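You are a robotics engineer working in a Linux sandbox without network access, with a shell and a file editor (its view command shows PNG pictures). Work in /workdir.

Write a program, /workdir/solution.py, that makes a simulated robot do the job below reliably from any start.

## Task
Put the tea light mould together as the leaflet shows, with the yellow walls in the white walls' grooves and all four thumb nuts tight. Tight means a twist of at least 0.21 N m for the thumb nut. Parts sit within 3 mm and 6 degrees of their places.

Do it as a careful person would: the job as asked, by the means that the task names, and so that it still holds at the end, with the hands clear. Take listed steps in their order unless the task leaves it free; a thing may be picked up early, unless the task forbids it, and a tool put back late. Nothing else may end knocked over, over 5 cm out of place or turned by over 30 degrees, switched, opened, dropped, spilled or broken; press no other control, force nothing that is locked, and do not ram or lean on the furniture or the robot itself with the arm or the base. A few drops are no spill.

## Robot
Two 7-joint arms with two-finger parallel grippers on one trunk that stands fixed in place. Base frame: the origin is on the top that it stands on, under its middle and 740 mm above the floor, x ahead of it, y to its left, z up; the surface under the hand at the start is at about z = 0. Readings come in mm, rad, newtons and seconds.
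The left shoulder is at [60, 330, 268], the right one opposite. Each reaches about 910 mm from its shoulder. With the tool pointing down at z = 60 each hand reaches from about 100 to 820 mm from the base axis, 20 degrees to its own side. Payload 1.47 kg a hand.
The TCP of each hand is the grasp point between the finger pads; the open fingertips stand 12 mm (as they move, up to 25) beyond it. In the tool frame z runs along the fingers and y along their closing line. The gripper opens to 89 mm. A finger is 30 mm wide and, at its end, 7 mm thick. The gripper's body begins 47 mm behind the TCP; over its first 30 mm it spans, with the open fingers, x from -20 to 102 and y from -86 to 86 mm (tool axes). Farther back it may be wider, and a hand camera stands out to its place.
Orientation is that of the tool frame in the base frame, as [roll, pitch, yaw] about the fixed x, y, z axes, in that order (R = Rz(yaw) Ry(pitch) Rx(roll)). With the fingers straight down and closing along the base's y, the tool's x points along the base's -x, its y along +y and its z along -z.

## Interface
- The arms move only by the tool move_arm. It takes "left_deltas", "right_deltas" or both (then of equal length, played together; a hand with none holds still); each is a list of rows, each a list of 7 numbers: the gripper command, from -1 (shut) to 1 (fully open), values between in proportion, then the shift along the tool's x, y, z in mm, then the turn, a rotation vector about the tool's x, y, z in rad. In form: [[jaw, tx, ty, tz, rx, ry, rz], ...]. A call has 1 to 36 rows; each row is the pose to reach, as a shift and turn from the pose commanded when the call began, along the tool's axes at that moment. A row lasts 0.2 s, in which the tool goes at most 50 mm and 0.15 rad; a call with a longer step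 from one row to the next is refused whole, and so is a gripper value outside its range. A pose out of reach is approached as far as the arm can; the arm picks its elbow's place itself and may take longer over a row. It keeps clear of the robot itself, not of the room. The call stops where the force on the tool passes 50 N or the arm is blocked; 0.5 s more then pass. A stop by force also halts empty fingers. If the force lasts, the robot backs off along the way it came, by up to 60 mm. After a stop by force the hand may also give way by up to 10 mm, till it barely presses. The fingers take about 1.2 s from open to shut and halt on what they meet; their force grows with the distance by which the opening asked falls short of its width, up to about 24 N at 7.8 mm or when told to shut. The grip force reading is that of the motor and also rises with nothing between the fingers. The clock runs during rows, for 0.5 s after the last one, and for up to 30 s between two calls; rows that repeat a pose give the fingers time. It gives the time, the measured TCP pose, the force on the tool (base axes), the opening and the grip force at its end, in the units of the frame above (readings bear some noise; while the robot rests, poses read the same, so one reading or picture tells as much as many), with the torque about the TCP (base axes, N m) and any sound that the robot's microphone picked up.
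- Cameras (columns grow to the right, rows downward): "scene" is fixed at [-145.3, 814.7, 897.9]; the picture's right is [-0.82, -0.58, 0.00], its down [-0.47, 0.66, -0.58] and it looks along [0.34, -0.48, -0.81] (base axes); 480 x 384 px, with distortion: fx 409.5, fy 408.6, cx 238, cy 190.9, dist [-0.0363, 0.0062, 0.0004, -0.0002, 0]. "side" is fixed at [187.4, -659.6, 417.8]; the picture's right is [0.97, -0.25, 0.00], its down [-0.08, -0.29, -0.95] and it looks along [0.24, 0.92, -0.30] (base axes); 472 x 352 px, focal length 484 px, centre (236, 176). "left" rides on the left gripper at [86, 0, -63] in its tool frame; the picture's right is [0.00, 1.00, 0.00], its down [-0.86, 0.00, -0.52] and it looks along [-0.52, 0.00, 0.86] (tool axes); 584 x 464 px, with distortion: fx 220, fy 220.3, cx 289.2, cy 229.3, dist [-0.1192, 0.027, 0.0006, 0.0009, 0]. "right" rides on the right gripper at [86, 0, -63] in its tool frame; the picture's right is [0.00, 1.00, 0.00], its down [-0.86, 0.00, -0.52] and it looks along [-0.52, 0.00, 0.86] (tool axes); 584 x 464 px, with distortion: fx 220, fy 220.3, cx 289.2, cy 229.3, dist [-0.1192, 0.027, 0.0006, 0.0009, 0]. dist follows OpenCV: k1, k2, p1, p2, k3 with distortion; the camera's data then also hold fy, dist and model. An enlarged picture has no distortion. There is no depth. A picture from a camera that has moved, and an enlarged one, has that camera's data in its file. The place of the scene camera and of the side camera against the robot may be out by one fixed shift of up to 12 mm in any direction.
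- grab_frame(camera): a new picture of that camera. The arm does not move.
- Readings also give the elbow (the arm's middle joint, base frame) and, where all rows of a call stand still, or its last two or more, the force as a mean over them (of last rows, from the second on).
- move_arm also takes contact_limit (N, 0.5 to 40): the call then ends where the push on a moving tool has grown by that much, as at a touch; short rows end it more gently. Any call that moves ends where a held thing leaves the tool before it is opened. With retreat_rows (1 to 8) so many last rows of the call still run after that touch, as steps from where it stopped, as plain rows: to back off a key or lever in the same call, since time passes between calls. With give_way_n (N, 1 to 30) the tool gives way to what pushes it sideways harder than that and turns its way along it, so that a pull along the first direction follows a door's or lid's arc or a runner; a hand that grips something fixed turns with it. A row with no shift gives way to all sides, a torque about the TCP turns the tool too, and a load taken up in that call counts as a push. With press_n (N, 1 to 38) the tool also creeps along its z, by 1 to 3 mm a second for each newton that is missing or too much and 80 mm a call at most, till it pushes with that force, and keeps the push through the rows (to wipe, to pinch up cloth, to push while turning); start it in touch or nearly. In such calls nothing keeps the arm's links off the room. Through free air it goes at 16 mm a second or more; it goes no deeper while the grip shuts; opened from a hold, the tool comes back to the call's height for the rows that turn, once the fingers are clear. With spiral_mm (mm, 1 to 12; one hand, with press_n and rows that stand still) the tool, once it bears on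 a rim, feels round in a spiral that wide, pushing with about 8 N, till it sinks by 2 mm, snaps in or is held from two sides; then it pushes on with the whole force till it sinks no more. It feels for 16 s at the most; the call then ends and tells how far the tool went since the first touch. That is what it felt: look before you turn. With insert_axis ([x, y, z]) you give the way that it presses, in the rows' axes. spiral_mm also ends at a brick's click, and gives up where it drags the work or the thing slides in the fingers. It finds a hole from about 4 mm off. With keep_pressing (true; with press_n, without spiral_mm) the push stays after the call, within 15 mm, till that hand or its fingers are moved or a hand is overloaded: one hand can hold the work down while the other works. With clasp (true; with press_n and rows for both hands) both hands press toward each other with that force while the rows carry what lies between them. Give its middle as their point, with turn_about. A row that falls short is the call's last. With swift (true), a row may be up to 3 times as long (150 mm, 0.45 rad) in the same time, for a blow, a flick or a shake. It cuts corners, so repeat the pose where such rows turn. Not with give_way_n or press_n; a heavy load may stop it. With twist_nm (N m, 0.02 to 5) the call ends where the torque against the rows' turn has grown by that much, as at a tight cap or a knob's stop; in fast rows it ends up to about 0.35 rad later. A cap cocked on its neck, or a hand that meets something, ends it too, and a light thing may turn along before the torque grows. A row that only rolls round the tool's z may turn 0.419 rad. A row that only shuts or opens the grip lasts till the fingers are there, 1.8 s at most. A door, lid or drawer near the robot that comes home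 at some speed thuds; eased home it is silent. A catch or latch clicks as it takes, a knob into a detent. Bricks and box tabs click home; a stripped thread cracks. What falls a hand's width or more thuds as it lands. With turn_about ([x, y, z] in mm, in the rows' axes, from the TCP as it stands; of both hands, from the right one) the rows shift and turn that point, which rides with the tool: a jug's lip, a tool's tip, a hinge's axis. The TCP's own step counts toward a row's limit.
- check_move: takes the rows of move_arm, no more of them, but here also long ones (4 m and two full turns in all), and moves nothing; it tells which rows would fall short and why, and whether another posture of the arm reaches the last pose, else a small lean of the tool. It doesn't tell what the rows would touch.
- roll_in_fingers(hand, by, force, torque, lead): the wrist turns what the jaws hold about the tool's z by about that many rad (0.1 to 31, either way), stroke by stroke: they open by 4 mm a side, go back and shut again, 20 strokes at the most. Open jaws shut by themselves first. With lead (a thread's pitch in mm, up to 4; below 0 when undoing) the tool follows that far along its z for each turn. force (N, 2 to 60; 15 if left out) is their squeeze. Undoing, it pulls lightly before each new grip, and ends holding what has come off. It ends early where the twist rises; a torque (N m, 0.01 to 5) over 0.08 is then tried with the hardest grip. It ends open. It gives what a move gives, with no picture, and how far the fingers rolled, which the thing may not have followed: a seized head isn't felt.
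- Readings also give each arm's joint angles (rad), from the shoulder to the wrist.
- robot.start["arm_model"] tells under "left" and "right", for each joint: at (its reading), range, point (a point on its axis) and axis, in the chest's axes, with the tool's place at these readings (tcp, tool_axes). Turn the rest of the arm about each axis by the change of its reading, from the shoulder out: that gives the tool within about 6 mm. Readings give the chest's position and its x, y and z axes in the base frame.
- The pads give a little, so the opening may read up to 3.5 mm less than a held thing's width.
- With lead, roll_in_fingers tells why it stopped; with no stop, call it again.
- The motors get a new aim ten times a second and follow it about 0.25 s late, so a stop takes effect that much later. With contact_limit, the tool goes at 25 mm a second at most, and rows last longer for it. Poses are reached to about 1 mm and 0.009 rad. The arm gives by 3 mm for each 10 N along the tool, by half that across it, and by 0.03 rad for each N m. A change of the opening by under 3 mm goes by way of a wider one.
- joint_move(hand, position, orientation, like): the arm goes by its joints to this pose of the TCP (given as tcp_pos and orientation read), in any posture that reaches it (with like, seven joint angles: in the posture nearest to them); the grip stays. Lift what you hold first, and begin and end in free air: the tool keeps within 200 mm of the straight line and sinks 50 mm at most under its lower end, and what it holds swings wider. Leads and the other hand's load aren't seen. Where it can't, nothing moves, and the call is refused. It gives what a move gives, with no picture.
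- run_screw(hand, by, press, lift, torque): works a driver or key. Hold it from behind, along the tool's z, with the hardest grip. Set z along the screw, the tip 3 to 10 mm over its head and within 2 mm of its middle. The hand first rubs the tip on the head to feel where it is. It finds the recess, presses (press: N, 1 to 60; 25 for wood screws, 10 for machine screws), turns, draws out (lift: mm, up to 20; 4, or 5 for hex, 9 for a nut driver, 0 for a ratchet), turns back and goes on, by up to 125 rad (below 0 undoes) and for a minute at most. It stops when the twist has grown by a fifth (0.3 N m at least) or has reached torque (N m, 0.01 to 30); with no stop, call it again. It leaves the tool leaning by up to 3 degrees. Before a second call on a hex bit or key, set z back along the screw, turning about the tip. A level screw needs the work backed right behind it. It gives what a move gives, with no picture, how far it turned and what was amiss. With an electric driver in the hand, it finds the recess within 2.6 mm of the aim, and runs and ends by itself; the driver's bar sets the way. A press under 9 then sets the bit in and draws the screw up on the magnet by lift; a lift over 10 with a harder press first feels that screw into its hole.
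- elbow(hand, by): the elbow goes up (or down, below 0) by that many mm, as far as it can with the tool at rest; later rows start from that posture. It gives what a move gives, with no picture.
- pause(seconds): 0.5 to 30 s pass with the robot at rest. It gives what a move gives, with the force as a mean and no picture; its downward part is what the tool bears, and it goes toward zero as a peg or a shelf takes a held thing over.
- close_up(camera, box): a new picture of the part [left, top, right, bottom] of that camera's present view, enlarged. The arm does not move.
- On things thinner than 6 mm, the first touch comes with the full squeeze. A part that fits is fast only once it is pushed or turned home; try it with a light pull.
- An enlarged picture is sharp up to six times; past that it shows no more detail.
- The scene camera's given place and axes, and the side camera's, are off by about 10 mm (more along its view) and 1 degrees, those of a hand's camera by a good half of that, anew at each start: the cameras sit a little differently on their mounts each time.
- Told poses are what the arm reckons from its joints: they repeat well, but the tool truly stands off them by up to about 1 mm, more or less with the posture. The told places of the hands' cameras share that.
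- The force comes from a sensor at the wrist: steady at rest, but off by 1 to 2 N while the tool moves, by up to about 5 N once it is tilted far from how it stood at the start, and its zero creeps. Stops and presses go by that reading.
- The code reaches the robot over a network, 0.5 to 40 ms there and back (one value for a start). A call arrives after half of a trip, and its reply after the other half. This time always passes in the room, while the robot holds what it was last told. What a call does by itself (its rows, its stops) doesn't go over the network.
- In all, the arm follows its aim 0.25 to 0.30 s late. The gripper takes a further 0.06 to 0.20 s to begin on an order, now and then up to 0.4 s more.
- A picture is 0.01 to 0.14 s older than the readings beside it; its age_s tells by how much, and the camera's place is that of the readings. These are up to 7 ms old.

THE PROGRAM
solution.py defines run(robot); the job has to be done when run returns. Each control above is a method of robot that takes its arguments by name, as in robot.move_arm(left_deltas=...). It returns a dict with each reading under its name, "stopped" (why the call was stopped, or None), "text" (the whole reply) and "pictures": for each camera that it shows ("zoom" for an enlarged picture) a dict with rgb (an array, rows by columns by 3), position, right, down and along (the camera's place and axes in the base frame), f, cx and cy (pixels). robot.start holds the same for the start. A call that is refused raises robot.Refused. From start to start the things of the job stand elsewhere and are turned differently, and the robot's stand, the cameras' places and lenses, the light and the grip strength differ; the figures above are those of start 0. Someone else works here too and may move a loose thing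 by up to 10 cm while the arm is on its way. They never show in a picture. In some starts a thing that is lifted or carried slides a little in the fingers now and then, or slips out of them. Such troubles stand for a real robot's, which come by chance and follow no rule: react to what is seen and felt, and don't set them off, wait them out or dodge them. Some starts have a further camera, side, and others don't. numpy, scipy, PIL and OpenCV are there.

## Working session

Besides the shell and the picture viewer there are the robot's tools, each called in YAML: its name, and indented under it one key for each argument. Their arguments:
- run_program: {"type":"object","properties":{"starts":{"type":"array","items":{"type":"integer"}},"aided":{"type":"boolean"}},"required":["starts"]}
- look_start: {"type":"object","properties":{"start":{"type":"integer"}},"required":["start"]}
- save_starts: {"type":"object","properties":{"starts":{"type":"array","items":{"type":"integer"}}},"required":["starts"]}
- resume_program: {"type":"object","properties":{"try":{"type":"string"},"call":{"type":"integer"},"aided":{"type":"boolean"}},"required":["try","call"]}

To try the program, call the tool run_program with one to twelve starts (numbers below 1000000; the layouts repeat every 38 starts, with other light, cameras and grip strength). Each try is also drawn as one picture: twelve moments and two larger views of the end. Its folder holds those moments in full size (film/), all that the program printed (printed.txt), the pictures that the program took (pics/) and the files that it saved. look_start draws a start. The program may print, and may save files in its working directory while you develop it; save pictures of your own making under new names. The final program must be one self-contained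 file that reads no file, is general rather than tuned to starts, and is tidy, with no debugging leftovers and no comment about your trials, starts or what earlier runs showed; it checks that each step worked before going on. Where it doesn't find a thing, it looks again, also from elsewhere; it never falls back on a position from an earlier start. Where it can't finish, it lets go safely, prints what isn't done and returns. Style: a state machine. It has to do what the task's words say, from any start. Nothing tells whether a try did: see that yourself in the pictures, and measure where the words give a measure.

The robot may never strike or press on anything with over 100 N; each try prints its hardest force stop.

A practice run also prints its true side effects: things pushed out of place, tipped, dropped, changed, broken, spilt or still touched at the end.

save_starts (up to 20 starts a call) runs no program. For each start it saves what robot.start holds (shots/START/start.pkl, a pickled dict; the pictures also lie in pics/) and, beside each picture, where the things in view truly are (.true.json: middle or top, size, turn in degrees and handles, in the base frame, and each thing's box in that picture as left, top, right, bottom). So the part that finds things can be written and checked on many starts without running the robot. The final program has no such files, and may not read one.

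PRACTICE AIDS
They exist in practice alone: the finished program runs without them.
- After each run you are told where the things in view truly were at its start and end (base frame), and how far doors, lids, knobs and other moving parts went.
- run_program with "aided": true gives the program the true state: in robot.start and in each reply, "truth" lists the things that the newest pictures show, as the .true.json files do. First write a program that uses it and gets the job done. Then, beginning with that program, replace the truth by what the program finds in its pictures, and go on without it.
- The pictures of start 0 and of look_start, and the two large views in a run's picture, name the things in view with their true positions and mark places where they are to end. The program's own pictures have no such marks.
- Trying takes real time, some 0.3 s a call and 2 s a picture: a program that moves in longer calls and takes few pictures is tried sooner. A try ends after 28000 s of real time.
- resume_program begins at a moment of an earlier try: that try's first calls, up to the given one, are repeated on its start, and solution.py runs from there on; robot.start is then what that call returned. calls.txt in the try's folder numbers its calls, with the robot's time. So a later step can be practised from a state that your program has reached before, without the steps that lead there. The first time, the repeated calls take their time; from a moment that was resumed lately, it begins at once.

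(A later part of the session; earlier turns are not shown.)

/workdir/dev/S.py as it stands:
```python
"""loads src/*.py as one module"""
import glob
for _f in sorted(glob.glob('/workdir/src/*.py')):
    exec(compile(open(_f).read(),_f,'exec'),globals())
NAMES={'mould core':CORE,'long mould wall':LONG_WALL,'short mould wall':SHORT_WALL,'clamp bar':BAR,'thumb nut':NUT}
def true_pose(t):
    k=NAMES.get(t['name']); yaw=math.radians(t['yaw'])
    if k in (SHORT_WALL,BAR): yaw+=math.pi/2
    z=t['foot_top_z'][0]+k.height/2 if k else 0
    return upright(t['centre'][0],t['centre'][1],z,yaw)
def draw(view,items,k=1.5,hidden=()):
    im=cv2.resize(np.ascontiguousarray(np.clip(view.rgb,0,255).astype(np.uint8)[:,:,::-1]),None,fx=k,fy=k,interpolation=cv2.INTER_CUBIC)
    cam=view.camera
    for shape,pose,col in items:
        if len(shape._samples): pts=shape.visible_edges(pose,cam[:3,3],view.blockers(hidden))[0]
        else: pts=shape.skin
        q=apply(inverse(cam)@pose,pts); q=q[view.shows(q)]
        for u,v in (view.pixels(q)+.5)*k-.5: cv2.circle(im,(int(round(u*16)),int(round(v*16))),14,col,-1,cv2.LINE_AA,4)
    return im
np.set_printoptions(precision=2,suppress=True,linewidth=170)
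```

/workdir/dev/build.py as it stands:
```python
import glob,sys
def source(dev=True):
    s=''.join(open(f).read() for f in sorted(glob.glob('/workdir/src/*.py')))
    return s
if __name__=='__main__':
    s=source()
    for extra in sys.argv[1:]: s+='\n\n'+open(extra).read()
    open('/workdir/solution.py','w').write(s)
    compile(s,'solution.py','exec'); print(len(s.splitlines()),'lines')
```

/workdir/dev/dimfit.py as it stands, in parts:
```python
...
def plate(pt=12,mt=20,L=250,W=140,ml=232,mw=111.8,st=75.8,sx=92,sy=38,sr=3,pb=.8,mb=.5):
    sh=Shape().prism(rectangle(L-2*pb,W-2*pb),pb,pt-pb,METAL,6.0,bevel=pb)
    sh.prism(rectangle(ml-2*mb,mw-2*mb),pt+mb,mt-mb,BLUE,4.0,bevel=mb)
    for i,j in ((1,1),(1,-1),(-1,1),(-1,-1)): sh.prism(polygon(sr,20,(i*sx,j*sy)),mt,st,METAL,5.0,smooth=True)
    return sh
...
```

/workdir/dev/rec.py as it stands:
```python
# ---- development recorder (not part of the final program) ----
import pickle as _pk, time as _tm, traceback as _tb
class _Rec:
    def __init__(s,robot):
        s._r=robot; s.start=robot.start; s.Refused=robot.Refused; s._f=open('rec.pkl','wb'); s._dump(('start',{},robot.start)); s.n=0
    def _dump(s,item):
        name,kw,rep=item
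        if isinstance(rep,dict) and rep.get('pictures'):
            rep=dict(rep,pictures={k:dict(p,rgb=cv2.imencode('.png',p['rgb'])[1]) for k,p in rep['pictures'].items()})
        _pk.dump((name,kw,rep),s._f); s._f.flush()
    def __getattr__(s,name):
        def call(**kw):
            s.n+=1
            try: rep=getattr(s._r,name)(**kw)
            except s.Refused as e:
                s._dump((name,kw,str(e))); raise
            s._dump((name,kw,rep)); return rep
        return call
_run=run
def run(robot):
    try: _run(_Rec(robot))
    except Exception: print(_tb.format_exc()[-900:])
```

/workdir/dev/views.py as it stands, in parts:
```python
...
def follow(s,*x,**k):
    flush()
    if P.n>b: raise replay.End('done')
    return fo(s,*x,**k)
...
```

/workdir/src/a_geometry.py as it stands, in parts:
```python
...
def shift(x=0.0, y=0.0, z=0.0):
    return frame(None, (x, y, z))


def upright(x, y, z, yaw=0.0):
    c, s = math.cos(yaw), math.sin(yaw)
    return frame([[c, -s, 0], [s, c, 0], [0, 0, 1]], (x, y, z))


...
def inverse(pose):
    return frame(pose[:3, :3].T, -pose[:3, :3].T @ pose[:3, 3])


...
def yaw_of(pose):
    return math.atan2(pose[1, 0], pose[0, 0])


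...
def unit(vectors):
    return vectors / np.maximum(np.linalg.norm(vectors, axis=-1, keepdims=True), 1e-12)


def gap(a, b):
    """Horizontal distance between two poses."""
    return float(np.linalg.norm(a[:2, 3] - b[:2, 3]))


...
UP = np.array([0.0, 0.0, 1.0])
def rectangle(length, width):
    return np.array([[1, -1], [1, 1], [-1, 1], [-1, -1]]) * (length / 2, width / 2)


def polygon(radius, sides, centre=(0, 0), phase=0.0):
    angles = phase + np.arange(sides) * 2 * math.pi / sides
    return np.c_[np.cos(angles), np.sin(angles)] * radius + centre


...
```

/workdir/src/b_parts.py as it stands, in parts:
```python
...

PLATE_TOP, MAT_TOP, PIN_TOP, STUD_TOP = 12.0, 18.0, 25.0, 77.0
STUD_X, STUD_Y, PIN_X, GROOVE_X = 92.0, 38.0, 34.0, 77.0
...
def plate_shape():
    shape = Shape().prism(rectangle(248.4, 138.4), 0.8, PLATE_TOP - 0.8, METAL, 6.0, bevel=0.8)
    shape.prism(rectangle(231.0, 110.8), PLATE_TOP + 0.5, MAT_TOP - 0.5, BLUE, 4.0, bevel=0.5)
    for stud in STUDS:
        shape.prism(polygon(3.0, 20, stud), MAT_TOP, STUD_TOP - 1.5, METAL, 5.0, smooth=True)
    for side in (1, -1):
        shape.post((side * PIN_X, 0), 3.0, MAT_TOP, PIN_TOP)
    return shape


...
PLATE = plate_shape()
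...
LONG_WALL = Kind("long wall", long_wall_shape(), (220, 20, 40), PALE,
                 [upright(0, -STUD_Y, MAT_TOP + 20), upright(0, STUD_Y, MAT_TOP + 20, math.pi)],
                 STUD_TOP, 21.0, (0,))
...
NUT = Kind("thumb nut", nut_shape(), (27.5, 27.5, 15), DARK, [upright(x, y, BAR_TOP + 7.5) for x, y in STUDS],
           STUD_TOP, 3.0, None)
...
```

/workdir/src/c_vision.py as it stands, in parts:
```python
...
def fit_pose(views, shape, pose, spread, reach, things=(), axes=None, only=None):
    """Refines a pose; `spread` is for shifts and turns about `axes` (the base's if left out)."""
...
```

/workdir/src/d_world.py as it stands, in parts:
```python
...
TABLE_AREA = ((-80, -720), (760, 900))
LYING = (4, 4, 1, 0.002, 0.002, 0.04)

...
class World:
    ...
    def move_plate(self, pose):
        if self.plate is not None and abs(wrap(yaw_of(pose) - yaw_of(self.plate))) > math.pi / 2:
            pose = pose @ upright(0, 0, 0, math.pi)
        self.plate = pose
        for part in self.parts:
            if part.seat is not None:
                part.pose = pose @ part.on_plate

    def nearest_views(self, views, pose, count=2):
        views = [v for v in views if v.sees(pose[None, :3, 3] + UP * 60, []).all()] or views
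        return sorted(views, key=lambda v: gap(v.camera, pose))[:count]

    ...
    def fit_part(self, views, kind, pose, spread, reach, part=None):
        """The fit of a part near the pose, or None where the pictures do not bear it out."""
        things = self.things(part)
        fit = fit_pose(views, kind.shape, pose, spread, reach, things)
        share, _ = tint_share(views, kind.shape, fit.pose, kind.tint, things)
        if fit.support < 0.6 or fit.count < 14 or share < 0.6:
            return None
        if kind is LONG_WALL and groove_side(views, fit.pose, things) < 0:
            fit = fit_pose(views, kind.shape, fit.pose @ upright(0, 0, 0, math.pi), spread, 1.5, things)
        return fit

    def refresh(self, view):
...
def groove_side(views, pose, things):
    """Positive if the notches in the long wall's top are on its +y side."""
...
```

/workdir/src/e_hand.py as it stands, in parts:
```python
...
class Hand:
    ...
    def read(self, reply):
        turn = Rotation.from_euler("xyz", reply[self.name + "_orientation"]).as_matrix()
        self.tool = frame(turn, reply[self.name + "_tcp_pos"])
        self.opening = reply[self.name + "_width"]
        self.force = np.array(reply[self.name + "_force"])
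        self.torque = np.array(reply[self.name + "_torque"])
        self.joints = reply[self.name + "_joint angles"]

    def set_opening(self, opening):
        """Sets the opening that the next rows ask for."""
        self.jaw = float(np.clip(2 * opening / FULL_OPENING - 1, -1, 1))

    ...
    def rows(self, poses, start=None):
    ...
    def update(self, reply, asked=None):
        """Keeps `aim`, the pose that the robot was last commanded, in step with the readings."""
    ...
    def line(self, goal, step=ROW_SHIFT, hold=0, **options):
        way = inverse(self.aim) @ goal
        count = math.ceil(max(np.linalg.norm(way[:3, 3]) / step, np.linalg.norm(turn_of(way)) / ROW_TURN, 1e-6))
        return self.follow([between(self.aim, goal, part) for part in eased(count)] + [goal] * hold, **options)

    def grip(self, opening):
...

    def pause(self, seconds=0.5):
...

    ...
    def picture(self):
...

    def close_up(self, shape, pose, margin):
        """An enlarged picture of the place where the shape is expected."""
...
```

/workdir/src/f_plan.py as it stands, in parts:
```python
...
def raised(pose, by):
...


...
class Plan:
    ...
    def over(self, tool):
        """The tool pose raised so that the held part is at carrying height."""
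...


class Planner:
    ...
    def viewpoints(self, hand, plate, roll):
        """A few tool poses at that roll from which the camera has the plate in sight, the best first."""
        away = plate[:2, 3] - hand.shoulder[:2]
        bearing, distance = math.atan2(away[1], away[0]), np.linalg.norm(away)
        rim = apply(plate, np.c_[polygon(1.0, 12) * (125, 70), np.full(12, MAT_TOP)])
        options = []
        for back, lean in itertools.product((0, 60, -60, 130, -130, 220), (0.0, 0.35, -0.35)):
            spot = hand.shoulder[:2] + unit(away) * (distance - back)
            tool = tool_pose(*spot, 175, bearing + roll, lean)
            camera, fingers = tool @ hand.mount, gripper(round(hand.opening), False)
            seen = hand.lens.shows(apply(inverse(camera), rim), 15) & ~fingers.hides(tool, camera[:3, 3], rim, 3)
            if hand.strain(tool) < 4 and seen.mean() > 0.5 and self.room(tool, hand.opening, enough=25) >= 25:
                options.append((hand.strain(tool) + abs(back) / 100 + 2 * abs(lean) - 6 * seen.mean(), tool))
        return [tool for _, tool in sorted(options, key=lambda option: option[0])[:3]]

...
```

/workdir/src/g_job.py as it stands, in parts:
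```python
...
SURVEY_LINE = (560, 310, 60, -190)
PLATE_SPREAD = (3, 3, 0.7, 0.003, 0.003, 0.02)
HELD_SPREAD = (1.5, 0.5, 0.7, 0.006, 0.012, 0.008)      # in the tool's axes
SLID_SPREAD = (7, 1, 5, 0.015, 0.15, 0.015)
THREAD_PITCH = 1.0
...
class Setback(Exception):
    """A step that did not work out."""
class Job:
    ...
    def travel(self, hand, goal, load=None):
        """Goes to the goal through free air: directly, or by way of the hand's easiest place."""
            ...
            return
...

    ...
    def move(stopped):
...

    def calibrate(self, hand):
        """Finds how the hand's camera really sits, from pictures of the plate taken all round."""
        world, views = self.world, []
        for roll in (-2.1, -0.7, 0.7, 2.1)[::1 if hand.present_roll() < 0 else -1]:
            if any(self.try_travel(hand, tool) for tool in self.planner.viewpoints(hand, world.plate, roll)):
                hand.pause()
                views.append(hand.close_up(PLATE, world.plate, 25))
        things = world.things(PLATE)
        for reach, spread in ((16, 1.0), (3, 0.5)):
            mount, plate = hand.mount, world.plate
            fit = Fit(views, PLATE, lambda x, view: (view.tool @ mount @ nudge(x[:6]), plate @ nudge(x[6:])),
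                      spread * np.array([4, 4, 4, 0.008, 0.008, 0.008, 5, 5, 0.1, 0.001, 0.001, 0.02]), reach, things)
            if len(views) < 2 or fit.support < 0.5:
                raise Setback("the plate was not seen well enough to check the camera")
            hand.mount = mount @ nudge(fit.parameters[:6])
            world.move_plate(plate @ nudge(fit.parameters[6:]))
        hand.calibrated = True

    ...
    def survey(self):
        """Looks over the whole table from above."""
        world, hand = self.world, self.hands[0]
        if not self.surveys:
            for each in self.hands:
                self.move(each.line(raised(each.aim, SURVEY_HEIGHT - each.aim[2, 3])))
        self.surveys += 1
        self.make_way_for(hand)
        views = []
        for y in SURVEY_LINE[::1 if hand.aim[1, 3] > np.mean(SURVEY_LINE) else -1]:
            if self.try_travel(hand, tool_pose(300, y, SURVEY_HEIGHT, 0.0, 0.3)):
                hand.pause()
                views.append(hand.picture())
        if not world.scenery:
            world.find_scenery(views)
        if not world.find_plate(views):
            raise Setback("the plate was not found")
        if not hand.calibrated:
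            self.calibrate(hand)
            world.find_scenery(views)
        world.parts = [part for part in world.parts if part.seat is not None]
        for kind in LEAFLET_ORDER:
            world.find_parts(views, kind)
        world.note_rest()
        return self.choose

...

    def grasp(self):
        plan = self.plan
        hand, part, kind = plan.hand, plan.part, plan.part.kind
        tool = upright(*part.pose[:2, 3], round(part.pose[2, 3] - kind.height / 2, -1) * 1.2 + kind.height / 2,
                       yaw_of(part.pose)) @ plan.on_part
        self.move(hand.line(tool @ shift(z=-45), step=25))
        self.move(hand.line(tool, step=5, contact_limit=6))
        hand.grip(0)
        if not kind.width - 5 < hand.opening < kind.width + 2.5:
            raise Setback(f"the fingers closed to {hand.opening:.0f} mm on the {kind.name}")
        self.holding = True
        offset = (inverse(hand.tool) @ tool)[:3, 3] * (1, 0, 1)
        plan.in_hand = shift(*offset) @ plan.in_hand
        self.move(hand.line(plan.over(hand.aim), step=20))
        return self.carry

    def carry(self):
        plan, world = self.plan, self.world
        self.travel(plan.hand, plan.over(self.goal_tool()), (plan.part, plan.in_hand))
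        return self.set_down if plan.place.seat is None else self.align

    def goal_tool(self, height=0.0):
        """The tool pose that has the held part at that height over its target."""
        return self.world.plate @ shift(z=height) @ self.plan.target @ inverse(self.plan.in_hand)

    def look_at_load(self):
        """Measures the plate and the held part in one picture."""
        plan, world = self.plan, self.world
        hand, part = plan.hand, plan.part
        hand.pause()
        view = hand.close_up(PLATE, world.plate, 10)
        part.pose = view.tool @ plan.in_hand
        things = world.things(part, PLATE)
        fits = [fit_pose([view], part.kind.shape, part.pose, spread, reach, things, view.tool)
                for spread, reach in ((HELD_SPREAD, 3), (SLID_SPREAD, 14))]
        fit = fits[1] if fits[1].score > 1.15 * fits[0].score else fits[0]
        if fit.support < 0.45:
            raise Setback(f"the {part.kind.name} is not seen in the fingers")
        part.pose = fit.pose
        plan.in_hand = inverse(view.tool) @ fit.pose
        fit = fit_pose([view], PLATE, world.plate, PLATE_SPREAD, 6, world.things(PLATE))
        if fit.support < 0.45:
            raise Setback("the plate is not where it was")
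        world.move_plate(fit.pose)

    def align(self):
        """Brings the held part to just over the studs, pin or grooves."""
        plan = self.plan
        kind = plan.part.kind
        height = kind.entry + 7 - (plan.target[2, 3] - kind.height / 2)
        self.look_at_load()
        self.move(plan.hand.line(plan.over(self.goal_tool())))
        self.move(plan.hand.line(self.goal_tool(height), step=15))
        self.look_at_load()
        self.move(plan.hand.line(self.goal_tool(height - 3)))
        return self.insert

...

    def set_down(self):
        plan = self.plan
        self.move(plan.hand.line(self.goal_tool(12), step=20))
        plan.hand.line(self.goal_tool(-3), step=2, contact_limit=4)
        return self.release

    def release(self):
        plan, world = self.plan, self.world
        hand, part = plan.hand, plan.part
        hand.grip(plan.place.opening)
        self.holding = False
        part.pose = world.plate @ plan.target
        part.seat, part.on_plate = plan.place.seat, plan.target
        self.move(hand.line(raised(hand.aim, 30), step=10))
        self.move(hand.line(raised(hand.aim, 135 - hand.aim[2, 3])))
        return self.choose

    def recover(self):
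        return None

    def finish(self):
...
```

```bash
cd /workdir && python3 - <<'E'
def sub(p,a,b,n=1):
    s=open(p).read(); assert a in s,(p,a); open(p,'w').write(s.replace(a,b) if n==0 else s.replace(a,b,n))
p='src/b_parts.py'
sub(p,"= 12.0, 18.0, 25.0, 77.0","= 14.0, 20.0, 27.0, 77.0")
sub(p,"rectangle(231.0, 110.8)","rectangle(231.0, 111.0)")
sub(p,"polygon(3.0, 20, stud), MAT_TOP, STUD_TOP - 1.5","polygon(2.85, 20, stud), MAT_TOP, STUD_TOP - 0.7")
p='src/d_world.py'
sub(p,"LYING = (4, 4, 1, 0.002, 0.002, 0.04)","LYING = (4, 4, 0.4, 0.002, 0.002, 0.04)")
sub(p,'''        if kind is LONG_WALL and groove_side(views, fit.pose, things) < 0:
            fit = fit_pose(views, kind.shape, fit.pose @ upright(0, 0, 0, math.pi), spread, 1.5, things)
''','''        if kind is LONG_WALL and groove_side(views, fit.pose, things) < 0:
            fit = fit_pose(views, kind.shape, fit.pose @ upright(0, 0, 0, math.pi), spread, 1.5, things)
        fit.pose = upright(*fit.pose[:2, 3], pose[2, 3], yaw_of(fit.pose))
''')
p='src/f_plan.py'
sub(p,'''            spot = hand.shoulder[:2] + unit(away) * (distance - back)
''','''            spot = hand.shoulder[:2] + unit(away) * (distance - back) + aside
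''')
sub(p,'''        options = []
        for back, lean''','''        aside, options = upright(0, 0, 0, bearing + roll)[:2, 1] * 55, []
        for back, lean''')
p='src/g_job.py'
sub(p,'''    def calibrate(self, hand):
        """Finds how the hand's camera really sits, from pictures of the plate taken all round."""
        world, views = self.world, []
''','''    def calibrate(self, hand, far_views=()):
        """Finds how the hand's camera really sits, from pictures of the plate taken all round."""
        world, views = self.world, list(far_views)
''')
sub(p,"if len(views) < 2 or fit.support < 0.5:","if len(views) < len(far_views) + 2 or fit.support < 0.5:")
sub(p,"            self.calibrate(hand)\n            world.find_scenery","            self.calibrate(hand, world.nearest_views(views, world.plate, 3))\n            world.find_scenery")
s=open(p).read()
a=s.index("    def grasp(self):"); b=s.index("    def carry(self):")
s=s[:a]+'''    def grasp(self):
        plan, world = self.plan, self.world
        hand, part, kind = plan.hand, plan.part, plan.part.kind
        tool = part.pose @ plan.on_part
        self.move(hand.line(tool @ shift(z=-45), step=25))
        self.move(hand.line(tool, step=5, hold=1, contact_limit=6))
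        fit = world.fit_part([hand.picture()], kind, part.pose, LYING, 3, part)
        if fit is None or gap(fit.pose, part.pose) > 4:
            raise Setback(f"the {kind.name} is no longer between the fingers")
        hand.grip(0)
        if not kind.width - 5 < hand.opening < kind.width + 2.5:
            raise Setback(f"the fingers closed to {hand.opening:.0f} mm on the {kind.name}")
        self.holding = True
        plan.in_hand = plan.in_hand.copy()
        plan.in_hand[[0, 2], 3] = (inverse(hand.tool) @ fit.pose)[[0, 2], 3]
        self.move(hand.line(plan.over(hand.aim), step=20))
        return self.carry

'''+s[b:]
a=s.index("    def carry(self):"); b=s.index("    def set_down(self):")
s=s[:a]+'''    def carry(self):
        plan = self.plan
        goal = self.goal_tool()
        if plan.part.kind is LONG_WALL and plan.place.seat is not None:
            goal[:3, 3] += 0.8 * (self.world.plate[:3, 3] - (goal @ plan.in_hand)[:3, 3]) * (1, 1, 0)
        self.travel(plan.hand, plan.over(goal), (plan.part, plan.in_hand))
        return self.set_down if plan.place.seat is None else self.align

    def goal_tool(self, height=0.0):
        """The tool pose that has the held part at that height over its target."""
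        return self.world.plate @ shift(z=height) @ self.plan.target @ inverse(self.plan.in_hand)

    def look_at_load(self, plate_spread):
        """Measures the plate and the held part in one picture."""
        plan, world = self.plan, self.world
        hand, part = plan.hand, plan.part
        hand.pause()
        view = hand.close_up(PLATE, world.plate, 15)
        part.pose = view.tool @ plan.in_hand
        things = world.things(part, PLATE)
        fits = [fit_pose([view], part.kind.shape, part.pose, spread, reach, things, view.tool)
                for spread, reach in ((HELD_SPREAD, 3), (SLID_SPREAD, 14))]
        fit = fits[1] if fits[1].score > 1.15 * fits[0].score else fits[0]
        if fit.support < 0.45:
            raise Setback(f"the {part.kind.name} is not seen in the fingers")
        part.pose = fit.pose
        plan.in_hand = inverse(view.tool) @ fit.pose
        fit = fit_pose([view], PLATE, world.plate, plate_spread, 2 * plate_spread[0] + 1, world.things(PLATE))
        if fit.support < 0.45:
            raise Setback("the plate is not where it was")
        world.move_plate(fit.pose)

    def align(self):
        """Brings the held part to just over the studs, pin or grooves."""
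        plan = self.plan
        height = self.entry_height() + 7
        self.look_at_load(PLATE_SPREAD)
        self.move(plan.hand.line(plan.over(self.goal_tool())))
        self.move(plan.hand.line(self.goal_tool(height), step=15))
        self.look_at_load(KNOWN_PLATE_SPREAD)
        self.move(plan.hand.line(self.goal_tool(height - 3)))
        return self.insert

    def entry_height(self):
        kind = self.plan.part.kind
        return kind.entry - (self.plan.target[2, 3] - kind.height / 2)

    def height_over_seat(self):
        plan = self.plan
        return (inverse(self.world.plate) @ plan.hand.tool @ plan.in_hand)[2, 3] - plan.target[2, 3]

    def press(self, force, **options):
        hand = self.plan.hand
        down = (-UP @ hand.aim[:3, :3]).tolist()
        reply = self.robot.move_arm(**{hand.name + "_deltas": hand.rows([hand.aim] * 4)},
                                    press_n=force, insert_axis=down, **options)
        hand.update(reply)

    def insert(self):
        plan = self.plan
        hand, kind = plan.hand, plan.part.kind
        entry, heights = self.entry_height(), [self.height_over_seat()]
        while heights[-1] > -2:
            heights.append(heights[-1] - (4.0 if 7 < heights[-1] < entry - 4 else 1.5))
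        hand.follow([self.goal_tool(h) for h in heights[1:]], contact_limit=6)
        print(kind.name, hand.name, round(self.height_over_seat(), 1), end=" ")
        if kind is NUT:
            return self.tighten
        if self.height_over_seat() > entry - 2.5:
            self.press(10, spiral_mm=4)
            print("spiral", round(self.height_over_seat(), 1), end=" ")
        if self.height_over_seat() > 1.2:
            self.press(14)
            print("press", round(self.height_over_seat(), 1), end=" ")
        if self.height_over_seat() > 2.5:
            raise Setback(f"the {kind.name} stands {self.height_over_seat():.1f} mm proud")
        return self.release

    def tighten(self):
        hand = self.plan.hand
        for _ in range(4):
            reply = self.robot.roll_in_fingers(hand=hand.name, by=31, torque=0.3, lead=THREAD_PITCH)
            hand.update(reply)
            print("roll", round(self.height_over_seat(), 1), reply["stopped"], end=" ")
            if reply["stopped"]:
                break
        return self.release

'''+s[b:]
s=s.replace('''        self.move(hand.line(raised(hand.aim, 135 - hand.aim[2, 3])))
        return self.choose

    def recover(self):
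        return None
''','''        self.move(hand.line(raised(hand.aim, 150 - hand.aim[2, 3]), hold=1))
        return self.choose if part.seat is None else self.verify

    def verify(self):
        """Checks by sight that the part has stayed in its seat."""
        plan, world = self.plan, self.world
        part, view = plan.part, plan.hand.close_up(PLATE, self.world.plate, 15)
        fit = fit_pose([view], PLATE, world.plate, PLATE_SPREAD, 6, world.things(PLATE))
        if fit.support > 0.45:
            world.move_plate(fit.pose)
        fit = fit_pose([view], part.kind.shape, part.pose, (1.5, 1.5, 1.5, 0.02, 0.02, 0.02), 4, world.things(part))
        print("seen", fit.parameters[:3].round(1), round(fit.support, 2))
        return self.choose

    def recover(self):
        if self.holding:
            return None
        hand = self.plan.hand
        hand.set_opening(self.plan.pick.opening)
        self.move(hand.line(raised(hand.aim, max(0, 150 - hand.aim[2, 3])), step=20))
        return self.survey
''')
s=s.replace('''HELD_SPREAD = (1.5, 0.5, 0.7, 0.006, 0.012, 0.008)''','''KNOWN_PLATE_SPREAD = (0.6, 0.6, 0.4, 0.001, 0.001, 0.0015)
HELD_SPREAD = (1.0, 0.5, 0.4, 0.004, 0.003, 0.012)''')
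s=s.replace("PLATE_SPREAD = (3, 3, 0.7, 0.003, 0.003, 0.02)","PLATE_SPREAD = (2.5, 2.5, 0.7, 0.002, 0.002, 0.01)")
open(p,'w').write(s)
E
python3 dev/build.py dev/rec.py
```

```text
1526 lines
```

run_program:
  starts: [3,20,21]
  aided: true

```text
start 3: the program ran to its end; ended at 313 s after 250 calls; force stops 0; side effects: none; picture: runs/010_start3/film.png
truly, at the start (base frame, mm): mould plate middle [358.0, 232.0, 39.0], turned 31.0 degrees; mould core middle [311.0, -163.0, 10.0], turned 166.0 degrees; long mould wall middle [263.0, 477.0, 20.0], turned 20.0 degrees; short mould wall middle [139.0, 198.0, 20.0], turned 90.0 degrees; clamp bar middle [280.0, -20.0, 16.0], turned -89.0 degrees; mould core middle [47.0, 99.0, 10.0], turned -25.0 degrees; long mould wall middle [358.0, 388.0, 20.0], turned 3.0 degrees; short mould wall middle [545.0, 461.0, 20.0], turned -105.0 degrees; clamp bar middle [282.0, -94.0, 16.0], turned -89.0 degrees; thumb nut middle [465.0, -109.0, 8.0], turned -97.0 degrees; thumb nut middle [433.0, 33.0, 8.0], turned 158.0 degrees; thumb nut middle [445.0, -40.0, 8.0], turned 167.0 degrees; thumb nut middle [390.0, -110.0, 8.0], turned -158.0 degrees; clamp bar rest middle [281.0, -57.0, 6.0], turned -89.0 degrees; mould leaflet middle [622.0, 158.0, 133.0], turned -87.0 degrees
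truly, at the end (base frame, mm): mould plate middle [357.0, 230.0, 39.0], turned 31.0 degrees; mould core middle [329.0, 213.0, 30.0], turned -163.0 degrees; long mould wall middle [338.0, 263.0, 40.0], turned -149.0 degrees; short mould wall middle [76.0, 193.0, 6.0], turned -179.0 degrees; clamp bar middle [280.0, -20.0, 16.0], turned -89.0 degrees; mould core middle [387.0, 248.0, 30.0], turned 5.0 degrees; long mould wall middle [378.0, 198.0, 40.0], turned 32.0 degrees; short mould wall middle [423.0, 270.0, 40.0], turned -148.0 degrees; clamp bar middle [282.0, -94.0, 16.0], turned -89.0 degrees; thumb nut middle [465.0, -109.0, 8.0], turned -97.0 degrees; thumb nut middle [433.0, 33.0, 8.0], turned 158.0 degrees; thumb nut middle [445.0, -40.0, 8.0], turned 167.0 degrees; thumb nut middle [390.0, -110.0, 8.0], turned -158.0 degrees; clamp bar rest middle [281.0, -57.0, 6.0], turned -89.0 degrees; mould leaflet middle [622.0, 158.0, 133.0], turned -87.0 degrees; stud holder middle [346.0, -783.0, 6.0], turned -90.0 degrees
mould core left 7.0 spiral -0.3 seen [-0.1  0.2 -0. ] 1.0
Setback in grasp: the mould core is no longer between the fingers
mould core left 0.2 seen [-0.1 -0.  -0.2] 1.0
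long wall left 0.5 seen [ 0.5 -0.2  0.5] 0.99
long wall left 0.1 seen [0.7 0.2 0.7] 0.99
short wall left -0.3 seen [-0.2 -0.1  0.2] 1.0
Setback in approach: no clear way
Setback in carry: the arm was stopped: stopped in row 9 (left hand): the held thing left the tool; the commanded pose is now the measured one

start 20: the program ran to its end; ended at 272 s after 223 calls; force stops 0; side effects: none; picture: runs/010_start20/film.png
truly, at the start (base frame, mm): mould plate middle [265.0, -4.0, 39.0], turned -90.0 degrees; mould core middle [362.0, -287.0, 10.0], turned 24.0 degrees; long mould wall middle [304.0, 171.0, 20.0], turned -177.0 degrees; short mould wall middle [413.0, 87.0, 20.0], turned -180.0 degrees; clamp bar middle [256.0, -259.0, 16.0], turned -89.0 degrees; mould core middle [130.0, 31.0, 10.0], turned 172.0 degrees; long mould wall middle [288.0, 242.0, 20.0], turned 3.0 degrees; short mould wall middle [144.0, 208.0, 20.0], turned -171.0 degrees; clamp bar middle [258.0, -333.0, 16.0], turned -89.0 degrees; thumb nut middle [227.0, -183.0, 8.0], turned -163.0 degrees; thumb nut middle [411.0, -63.0, 8.0], turned -112.0 degrees; thumb nut middle [40.0, -191.0, 8.0], turned 178.0 degrees; thumb nut middle [143.0, -201.0, 8.0], turned -112.0 degrees; mould leaflet middle [580.0, 15.0, 133.0], turned -90.0 degrees; clamp bar rest middle [257.0, -296.0, 6.0], turned -89.0 degrees; resin clock face middle [286.0, -500.0, 46.0], turned -65.0 degrees
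truly, at the end (base frame, mm): mould plate middle [265.0, -4.0, 39.0], turned -90.0 degrees; mould core middle [266.0, -38.0, 30.0], turned 24.0 degrees; long mould wall middle [304.0, -4.0, 40.0], turned 90.0 degrees; short mould wall middle [264.0, 72.0, 40.0], turned -90.0 degrees; clamp bar middle [265.0, -96.0, 64.0], turned -90.0 degrees; mould core middle [264.0, 30.0, 30.0], turned 142.0 degrees; long mould wall middle [226.0, -4.0, 40.0], turned -89.0 degrees; short mould wall middle [265.0, -80.0, 40.0], turned -90.0 degrees; clamp bar middle [258.0, -336.0, 16.0], turned -90.0 degrees; thumb nut middle [227.0, -183.0, 8.0], turned -163.0 degrees; thumb nut middle [411.0, -63.0, 8.0], turned -112.0 degrees; thumb nut middle [40.0, -191.0, 8.0], turned 178.0 degrees; thumb nut middle [143.0, -201.0, 8.0], turned -112.0 degrees; clamp bar rest middle [257.0, -296.0, 6.0], turned -89.0 degrees; resin clock face middle [286.0, -500.0, 46.0], turned -65.0 degrees; clock face block middle [286.0, -500.0, 20.0], turned -90.0 degrees
mould core left 0.1 seen [-0.6  0.2  0.2] 1.0
mould core left 0.2 seen [ 0.4 -0.1  0.1] 1.0
long wall left -0.5 seen [0.5 0.3 0.8] 0.98
long wall left 1.7 press 1.1 seen [ 0.7 -0.4  1.3] 0.98
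short wall left -0.5 seen [ 0.  -0.3 -0.1] 1.0
short wall left -0.6 seen [-0.   0.1  0. ] 1.0
clamp bar left -0.2 seen [-0.4 -0.1 -1.3] 1.0
Setback in grasp: the arm was stopped: stopped in row 6 (left hand): the held thing left the tool; the commanded pose is now the measured one

start 21: the program ran to its end; ended at 183 s after 137 calls; force stops 0; side effects: mould side is still touched; picture: runs/010_start21/film.png
truly, at the start (base frame, mm): mould plate middle [377.0, 97.0, 39.0], turned -98.0 degrees; mould core middle [95.0, -96.0, 10.0], turned 157.0 degrees; long mould wall middle [473.0, 438.0, 20.0], turned -173.0 degrees; short mould wall middle [214.0, 146.0, 20.0], turned -36.0 degrees; clamp bar middle [292.0, -176.0, 16.0], turned -102.0 degrees; mould core middle [387.0, -91.0, 10.0], turned -78.0 degrees; long mould wall middle [274.0, 338.0, 20.0], turned 157.0 degrees; short mould wall middle [132.0, 73.0, 20.0], turned -21.0 degrees; clamp bar middle [276.0, -249.0, 16.0], turned -102.0 degrees; thumb nut middle [232.0, 77.0, 8.0], turned 120.0 degrees; thumb nut middle [451.0, -285.0, 8.0], turned 56.0 degrees; thumb nut middle [464.0, -115.0, 8.0], turned -63.0 degrees; thumb nut middle [219.0, -34.0, 8.0], turned 2.0 degrees; mould leaflet middle [623.0, 85.0, 133.0], turned -90.0 degrees; clamp bar rest middle [284.0, -213.0, 6.0], turned -102.0 degrees
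truly, at the end (base frame, mm): mould plate middle [377.0, 97.0, 39.0], turned -98.0 degrees; mould core middle [382.0, 131.0, 30.0], turned 178.0 degrees; long mould wall middle [415.0, 91.0, 40.0], turned 81.0 degrees; short mould wall middle [214.0, 146.0, 20.0], turned -36.0 degrees; clamp bar middle [292.0, -176.0, 16.0], turned -102.0 degrees; mould core middle [372.0, 64.0, 30.0], turned -57.0 degrees; long mould wall middle [345.0, 126.0, 75.0], turned -95.0 degrees; short mould wall middle [132.0, 73.0, 20.0], turned -21.0 degrees; clamp bar middle [276.0, -249.0, 16.0], turned -102.0 degrees; thumb nut middle [232.0, 77.0, 8.0], turned 120.0 degrees; thumb nut middle [451.0, -285.0, 8.0], turned 56.0 degrees; thumb nut middle [464.0, -115.0, 8.0], turned -63.0 degrees; thumb nut middle [219.0, -34.0, 8.0], turned 2.0 degrees; mould leaflet middle [623.0, 85.0, 133.0], turned -90.0 degrees; clamp bar rest middle [284.0, -213.0, 6.0], turned -102.0 degrees; resin clock face middle [336.0, -450.0, 46.0], turned -65.0 degrees
mould core left 7.1 spiral -1.3 seen [-0.2  0.5 -0.3] 1.0
mould core left 8.1 spiral -1.1 seen [-0.6 -0.  -0.3] 1.0
long wall left -0.4 seen [0.4 0.3 0. ] 1.0
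long wall left 59.5 spiral 31.3 press 31.1 Setback in insert: the long wall stands 31.1 mm proud
```

```bash
cd /workdir; python3 dev/replay.py 10:3 40 62| cut -c1-170;  python3 dev/replay.py 10:3 236 | cut -c1-170; python3 dev/replay.py 10:20 214 | cut -c1-170; python3 dev/replay.py 10:21 122 | cut -c1-250; FITS=1 python3 dev/views.py 10:21 46 140 4 480 | grep -E " (3|6|14|2.2|6.0) " | cut -c1-120
```

```text
40 pause l  {'seconds': 0.5} t61 [308.8, -163.2, 122.7] w 56.1 F [-0.2, -0.2, 0.1] T [0.02, -0.01, -0.01] 
41 grab_frame
42 move_ l 4  t62 [309.4, -163.8, 72.6] w 56.1 F [0.1, -0.2, 0.1] T [0.01, 0.02, 0.0] 
43 move_ l 12 {'contact_limit': 6} t65 [310.3, -163.7, 27.2] w 56.1 F [0.4, -0.3, -0.3] T [0.04, 0.07, -0.01] 
44 grab_frame
45 move_ l 1  t67 [309.8, -163.8, 27.7] w 39.7 F [0.1, -0.1, 0.1] T [0.01, 0.03, 0.0] 
46 move_ l 7  t69 [310.0, -163.2, 133.0] w 39.7 F [0.3, -0.1, -0.4] T [0.03, 0.05, -0.01] 
48 move_ l 11  t72 [329.3, 213.4, 133.3] w 39.7 F [0.0, -0.3, 0.2] T [0.04, 0.01, 0.0] 
49 pause l  {'seconds': 0.5} t73 [329.2, 213.5, 133.2] w 39.7 F [0.0, -0.5, 0.1] T [0.08, 0.01, -0.01] 
50 close_up
51 move_ l 1  t74 [329.3, 213.5, 133.2] w 39.7 F [-0.1, -0.4, 0.0] T [0.07, 0.0, -0.01] 
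52 move_ l 6  t76 [330.0, 212.8, 62.2] w 39.7 F [0.5, -0.1, 0.4] T [0.0, 0.08, -0.01] 
53 pause l  {'seconds': 0.5} t76 [329.6, 212.8, 61.8] w 39.7 F [0.4, -0.1, 0.2] T [0.01, 0.07, -0.01] 
54 close_up
55 move_ l 1  t77 [329.0, 214.0, 58.6] w 39.7 F [0.3, 0.1, 0.5] T [-0.02, 0.05, -0.01] 
56 move_ l 9 {'contact_limit': 6} t79 [330.0, 213.1, 54.7] w 39.7 F [-0.2, -0.1, 0.2] T [0.02, 0.02, -0.01] stopped in row 5 (left hand): the force on the tool changed by
57 move_ l 4 {'press_n': 10, 'insert_axis': [0.0, -0.005592624435546042, 0.9999843611536747], 'spiral_mm': 4} t85 [329.5, 212.3, 47.4] w 39.7 F [0.2, -0.5, 0.4] T [0.04, 
58 move_ l 1  t86 [329.5, 212.3, 47.4] w 56.1 F [0.2, -0.2, 0.2] T [0.02, 0.04, 0.0] 
59 move_ l 4  t88 [329.1, 212.4, 77.3] w 56.1 F [0.2, -0.4, 0.4] T [0.06, 0.04, -0.01] 
60 move_ l 4  t89 [329.1, 212.8, 150.3] w 56.1 F [0.1, -0.2, 0.2] T [0.03, 0.03, 0.0] 
61 close_up
236 check_move right hand would fall short: row 11, 12, 13, 14, 15, 16, 17, 18, 19, 20, 21, 22, 23, 24, 25, 26, 27, 28, 29, 30, 31 (row 11: the arm would meet the other a
237 check_move right hand would fall short: row 11, 12, 13, 14, 15, 16, 17, 18, 19, 20, 21, 22, 23, 24 (row 11: the arm would meet the other arm; short by 26.0 mm and 0.0
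238 check_move right hand would fall short: row 11, 12, 13, 14, 15, 16, 17, 18, 19, 20, 21, 22, 23, 24, 25, 26, 27, 28, 29, 30, 31 (row 11: the arm would meet the other a
241 move_ l 25  t302 [160.6, 196.9, 141.2] w 27.9 F [0.3, 0.2, 0.1] T [-0.03, 0.05, -0.02] 
242 pause l  {'seconds': 0.5} t304 [160.7, 196.8, 141.2] w 27.9 F [0.3, 0.3, 0.0] T [-0.05, 0.05, -0.01] 
243 grab_frame
244 move_ l 3  t305 [149.8, 198.5, 93.0] w 27.9 F [-0.1, 0.6, -0.2] T [-0.1, 0.01, 0.01] 
245 move_ l 12 {'contact_limit': 6} t308 [139.0, 197.4, 49.3] w 27.9 F [0.3, -0.3, 0.2] T [0.02, 0.02, -0.03] 
246 grab_frame
247 move_ l 1  t309 [138.9, 197.2, 48.8] w 12.0 F [0.3, 0.3, -0.1] T [-0.05, 0.07, -0.01] 
248 move_ l 7  t311 [138.8, 197.9, 153.8] w 12.0 F [0.2, 0.3, -0.5] T [-0.06, 0.05, -0.01] 
250 move_ l 18  t314 [192.8, 194.6, 154.0] w 0.0 F [0.3, 0.3, 0.4] T [-0.04, 0.04, -0.02] stopped in row 9 (left hand): the held thing left the tool; the commanded pose i
216 move_ l 8  t264 [257.2, -332.7, 132.4] w 52.1 F [0.6, -0.1, -0.1] T [0.01, 0.08, 0.0] 
217 pause l  {'seconds': 0.5} t265 [257.1, -332.8, 132.7] w 52.4 F [0.3, 0.1, -0.2] T [-0.01, 0.04, 0.0] 
218 grab_frame
219 move_ l 3  t266 [256.6, -332.4, 82.9] w 52.1 F [0.4, -0.2, -0.5] T [0.04, 0.06, 0.0] 
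220 move_ l 12 {'contact_limit': 6} t269 [257.6, -332.9, 37.7] w 52.1 F [0.3, -0.1, -0.1] T [0.0, 0.04, 0.01] 
221 grab_frame
222 move_ l 1  t270 [257.6, -332.9, 37.6] w 35.9 F [0.2, -0.1, -0.2] T [-0.01, 0.02, 0.01] 
223 move_ l 6  t272 [257.4, -332.3, 130.5] w 0.0 F [0.3, -0.2, -0.2] T [0.02, 0.05, 0.0] stopped in row 6 (left hand): the held thing left the tool; the commanded pose is
122 move_ l 12 {'contact_limit': 6} t156 [266.8, 344.8, 49.4] w 35.2 F [0.0, -0.1, -0.5] T [0.01, 0.01, 0.01] 
123 grab_frame
124 move_ l 1  t157 [266.8, 344.7, 49.4] w 20.0 F [0.0, -0.5, -0.9] T [-0.03, -0.06, -0.03] 
125 move_ l 7  t159 [266.0, 344.9, 155.4] w 20.0 F [0.3, -0.3, -2.1] T [0.05, 0.08, 0.0] 
127 move_ l 16  t163 [374.7, 106.9, 155.1] w 20.0 F [-0.3, 0.1, -0.9] T [0.0, -0.04, 0.02] 
128 pause l  {'seconds': 0.5} t164 [374.6, 107.0, 155.1] w 20.0 F [-0.3, 0.0, -1.1] T [-0.01, -0.04, 0.03] 
129 close_up
130 move_ l 1  t165 [340.0, 110.6, 151.9] w 20.0 F [-0.3, -0.2, -1.3] T [0.02, -0.03, 0.02] 
131 move_ l 3  t166 [340.1, 110.4, 131.1] w 20.0 F [-0.2, -0.2, -0.8] T [0.03, -0.03, 0.02] 
132 pause l  {'seconds': 0.5} t167 [340.2, 110.4, 131.4] w 20.0 F [-0.3, 0.0, -0.9] T [0.0, -0.05, 0.03] 
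133 close_up
134 move_ l 1  t168 [339.5, 109.0, 127.8] w 20.0 F [-0.1, 0.0, -0.8] T [0.01, -0.02, 0.02] 
135 move_ l 22 {'contact_limit': 6} t169 [340.3, 108.9, 126.4] w 20.0 F [-0.4, -0.1, 1.1] T [-0.09, -0.02, -0.03] stopped in row 4 (left hand): the force on the tool changed by as much as was asked; the commanded pose now lies on the row's line, as f
136 move_ l 4 {'press_n': 10, 'insert_axis': [0.2503095788425693, 0.013159537792707246, 0.9680764129472107], 'spiral_mm': 4} t182 [341.9, 112.6, 97.9] w 20.0 F [-0.1, -0.5, 0.8] T [-0.03, -0.01, 0.0] stopped in row 4 (left hand): it sank and bears ag
137 move_ l 4 {'press_n': 14, 'insert_axis': [0.10480716882888247, -0.012522969362707616, 0.9944137129989785]} t183 [343.0, 111.8, 97.7] w 20.0 F [-3.2, 1.2, 12.8] T [0.02, 0.2, -0.01] 
50 CORE 3 sup 0.47 score 0.26 n 17 [ 0.95 -0.23  0.14] [-0.1  -0.11 -0.  ] 
50 CORE 14 sup 1.00 score 0.80 n 23 [-0.67 -2.98  0.83] [  1.32 -23.93  -0.04] 
50 PLATE 6.0 sup 0.96 score 0.68 n 342 [1.98 4.13 0.69] [ 1.93  2.4  -0.34] 
54 CORE 3 sup 1.00 score 0.80 n 23 [ 0.05 -0.01 -0.03] [-0.01  0.13  0.05] 
54 CORE 14 sup 1.00 score 0.81 n 23 [ 0.91 -0.21 -0.82] [ 2.02 11.44 -0.01] 
54 PLATE 2.2 sup 0.91 score 0.60 n 269 [-0.1  -0.09 -0.38] [ 0.42  0.42 -0.47] 
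mould core left 7.1 spiral -1.3 61 PLATE 6 sup 0.99 score 0.73 n 349 [ 0.32  0.17 -0.01] [ 0.56 -0.35  0.24] 
66 NUT 6 sup 0.97 score 0.69 n 62 [ 0.29  0.56 -0.03] [ 0.   -0.01  0.32] 
66 NUT 6 sup 0.40 score 0.13 n 10 [0.64 5.92 0.02] [ 0.01 -0.    0.  ] 
66 NUT 6 sup 0.21 score 0.17 n 42 [ 5.    1.85 -0.03] [0.01 0.01 0.05] 
66 NUT 6 sup 0.12 score 0.10 n 25 [3.59 5.16 0.04] [-0.02  0.03  0.35] 
66 NUT 6 sup 0.32 score 0.24 n 28 [ 1.18 -4.25 -0.06] [ 0.01 -0.02  0.01] 
74 CORE 3 sup 1.00 score 0.85 n 37 [-0.24 -0.    0.26] [ 0.23 -0.11 -1.16] 
80 CORE 3 sup 0.28 score 0.24 n 18 [-0.5  -0.12 -0.08] [0.   0.04 0.  ] 
80 CORE 14 sup 1.00 score 0.79 n 23 [-0.75 -3.07  0.38] [ -1.73 -20.79  -0.41] 
80 PLATE 6.0 sup 0.99 score 0.84 n 272 [7.33 3.14 0.1 ] [-0.33 -0.49  0.11] 
84 CORE 3 sup 1.00 score 0.81 n 23 [ 0.   -0.05 -0.04] [0.09 0.06 0.03] 
84 CORE 14 sup 1.00 score 0.81 n 22 [ 0.68 -0.21 -0.67] [1.95 8.97 0.01] 
84 PLATE 2.2 sup 0.95 score 0.89 n 194 [ 0.07 -0.14 -0.2 ] [-0.68 -0.19 -0.26] 
mould core left 8.1 spiral -1.1 91 PLATE 6 sup 0.98 score 0.83 n 358 [ 0.19  0.06 -0.26] [ 1.03 -1.31 -0.36] 
99 LONG_WALL 3 sup 0.98 score 0.91 n 108 [ 0.42 -0.23 -0.02] [0.01 0.03 0.23] 
105 LONG_WALL 3 sup 0.98 score 0.83 n 61 [ 0.17 -2.58  0.05] [-3.04 -0.1  -8.41] 
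105 LONG_WALL 14 sup 0.92 score 0.86 n 72 [ 0.22 -3.11  0.27] [-12.96   0.85   0.34] 
105 PLATE 6.0 sup 1.00 score 0.90 n 226 [ 5.17 -1.33  0.25] [-0.37  0.18  1.06] 
109 LONG_WALL 3 sup 0.92 score 0.73 n 78 [ 0.02 -0.63  0.15] [-0.74 -0.49  8.05] 
109 LONG_WALL 14 sup 0.92 score 0.74 n 78 [-0.11 -0.64 -0.02] [-2.82 -9.82  8.95] 
109 PLATE 2.2 sup 1.00 score 0.89 n 152 [-0.23 -0.17 -0.07] [-0.21 -0.08 -0.78] 
long wall left -0.4 115 PLATE 6 sup 0.96 score 0.81 n 261 [ 0.13  0.34 -0.02] [ 0.15 -0.42  0.6 ] 
123 LONG_WALL 3 sup 0.93 score 0.77 n 147 [-0.11 -0.26  1.54] [-0.48 -0.62  0.5 ] 
129 LONG_WALL 3 sup 0.71 score 0.44 n 62 [-0.19 -0.6  -0.13] [ -1.72   0.71 -32.43] 
129 LONG_WALL 14 sup 0.98 score 0.80 n 65 [-0.2  -3.25 -2.3 ] [-13.47  10.53   0.5 ] 
129 PLATE 6.0 sup 0.51 score 0.42 n 118 [-8.14 -0.56 -0.04] [-0.14 -0.2  -0.56] 
133 LONG_WALL 3 sup 0.99 score 0.77 n 73 [ 0.01 -0.13  0.04] [-0.14  0.04  2.13] 
133 LONG_WALL 14 sup 1.00 score 0.87 n 72 [ 0.03 -0.6  -2.19] [0.18 4.57 2.59] 
133 PLATE 2.2 sup 0.62 score 0.36 n 37 [-0.79 -0.72 -0.26] [ 0.14 -0.1   0.02] 
```

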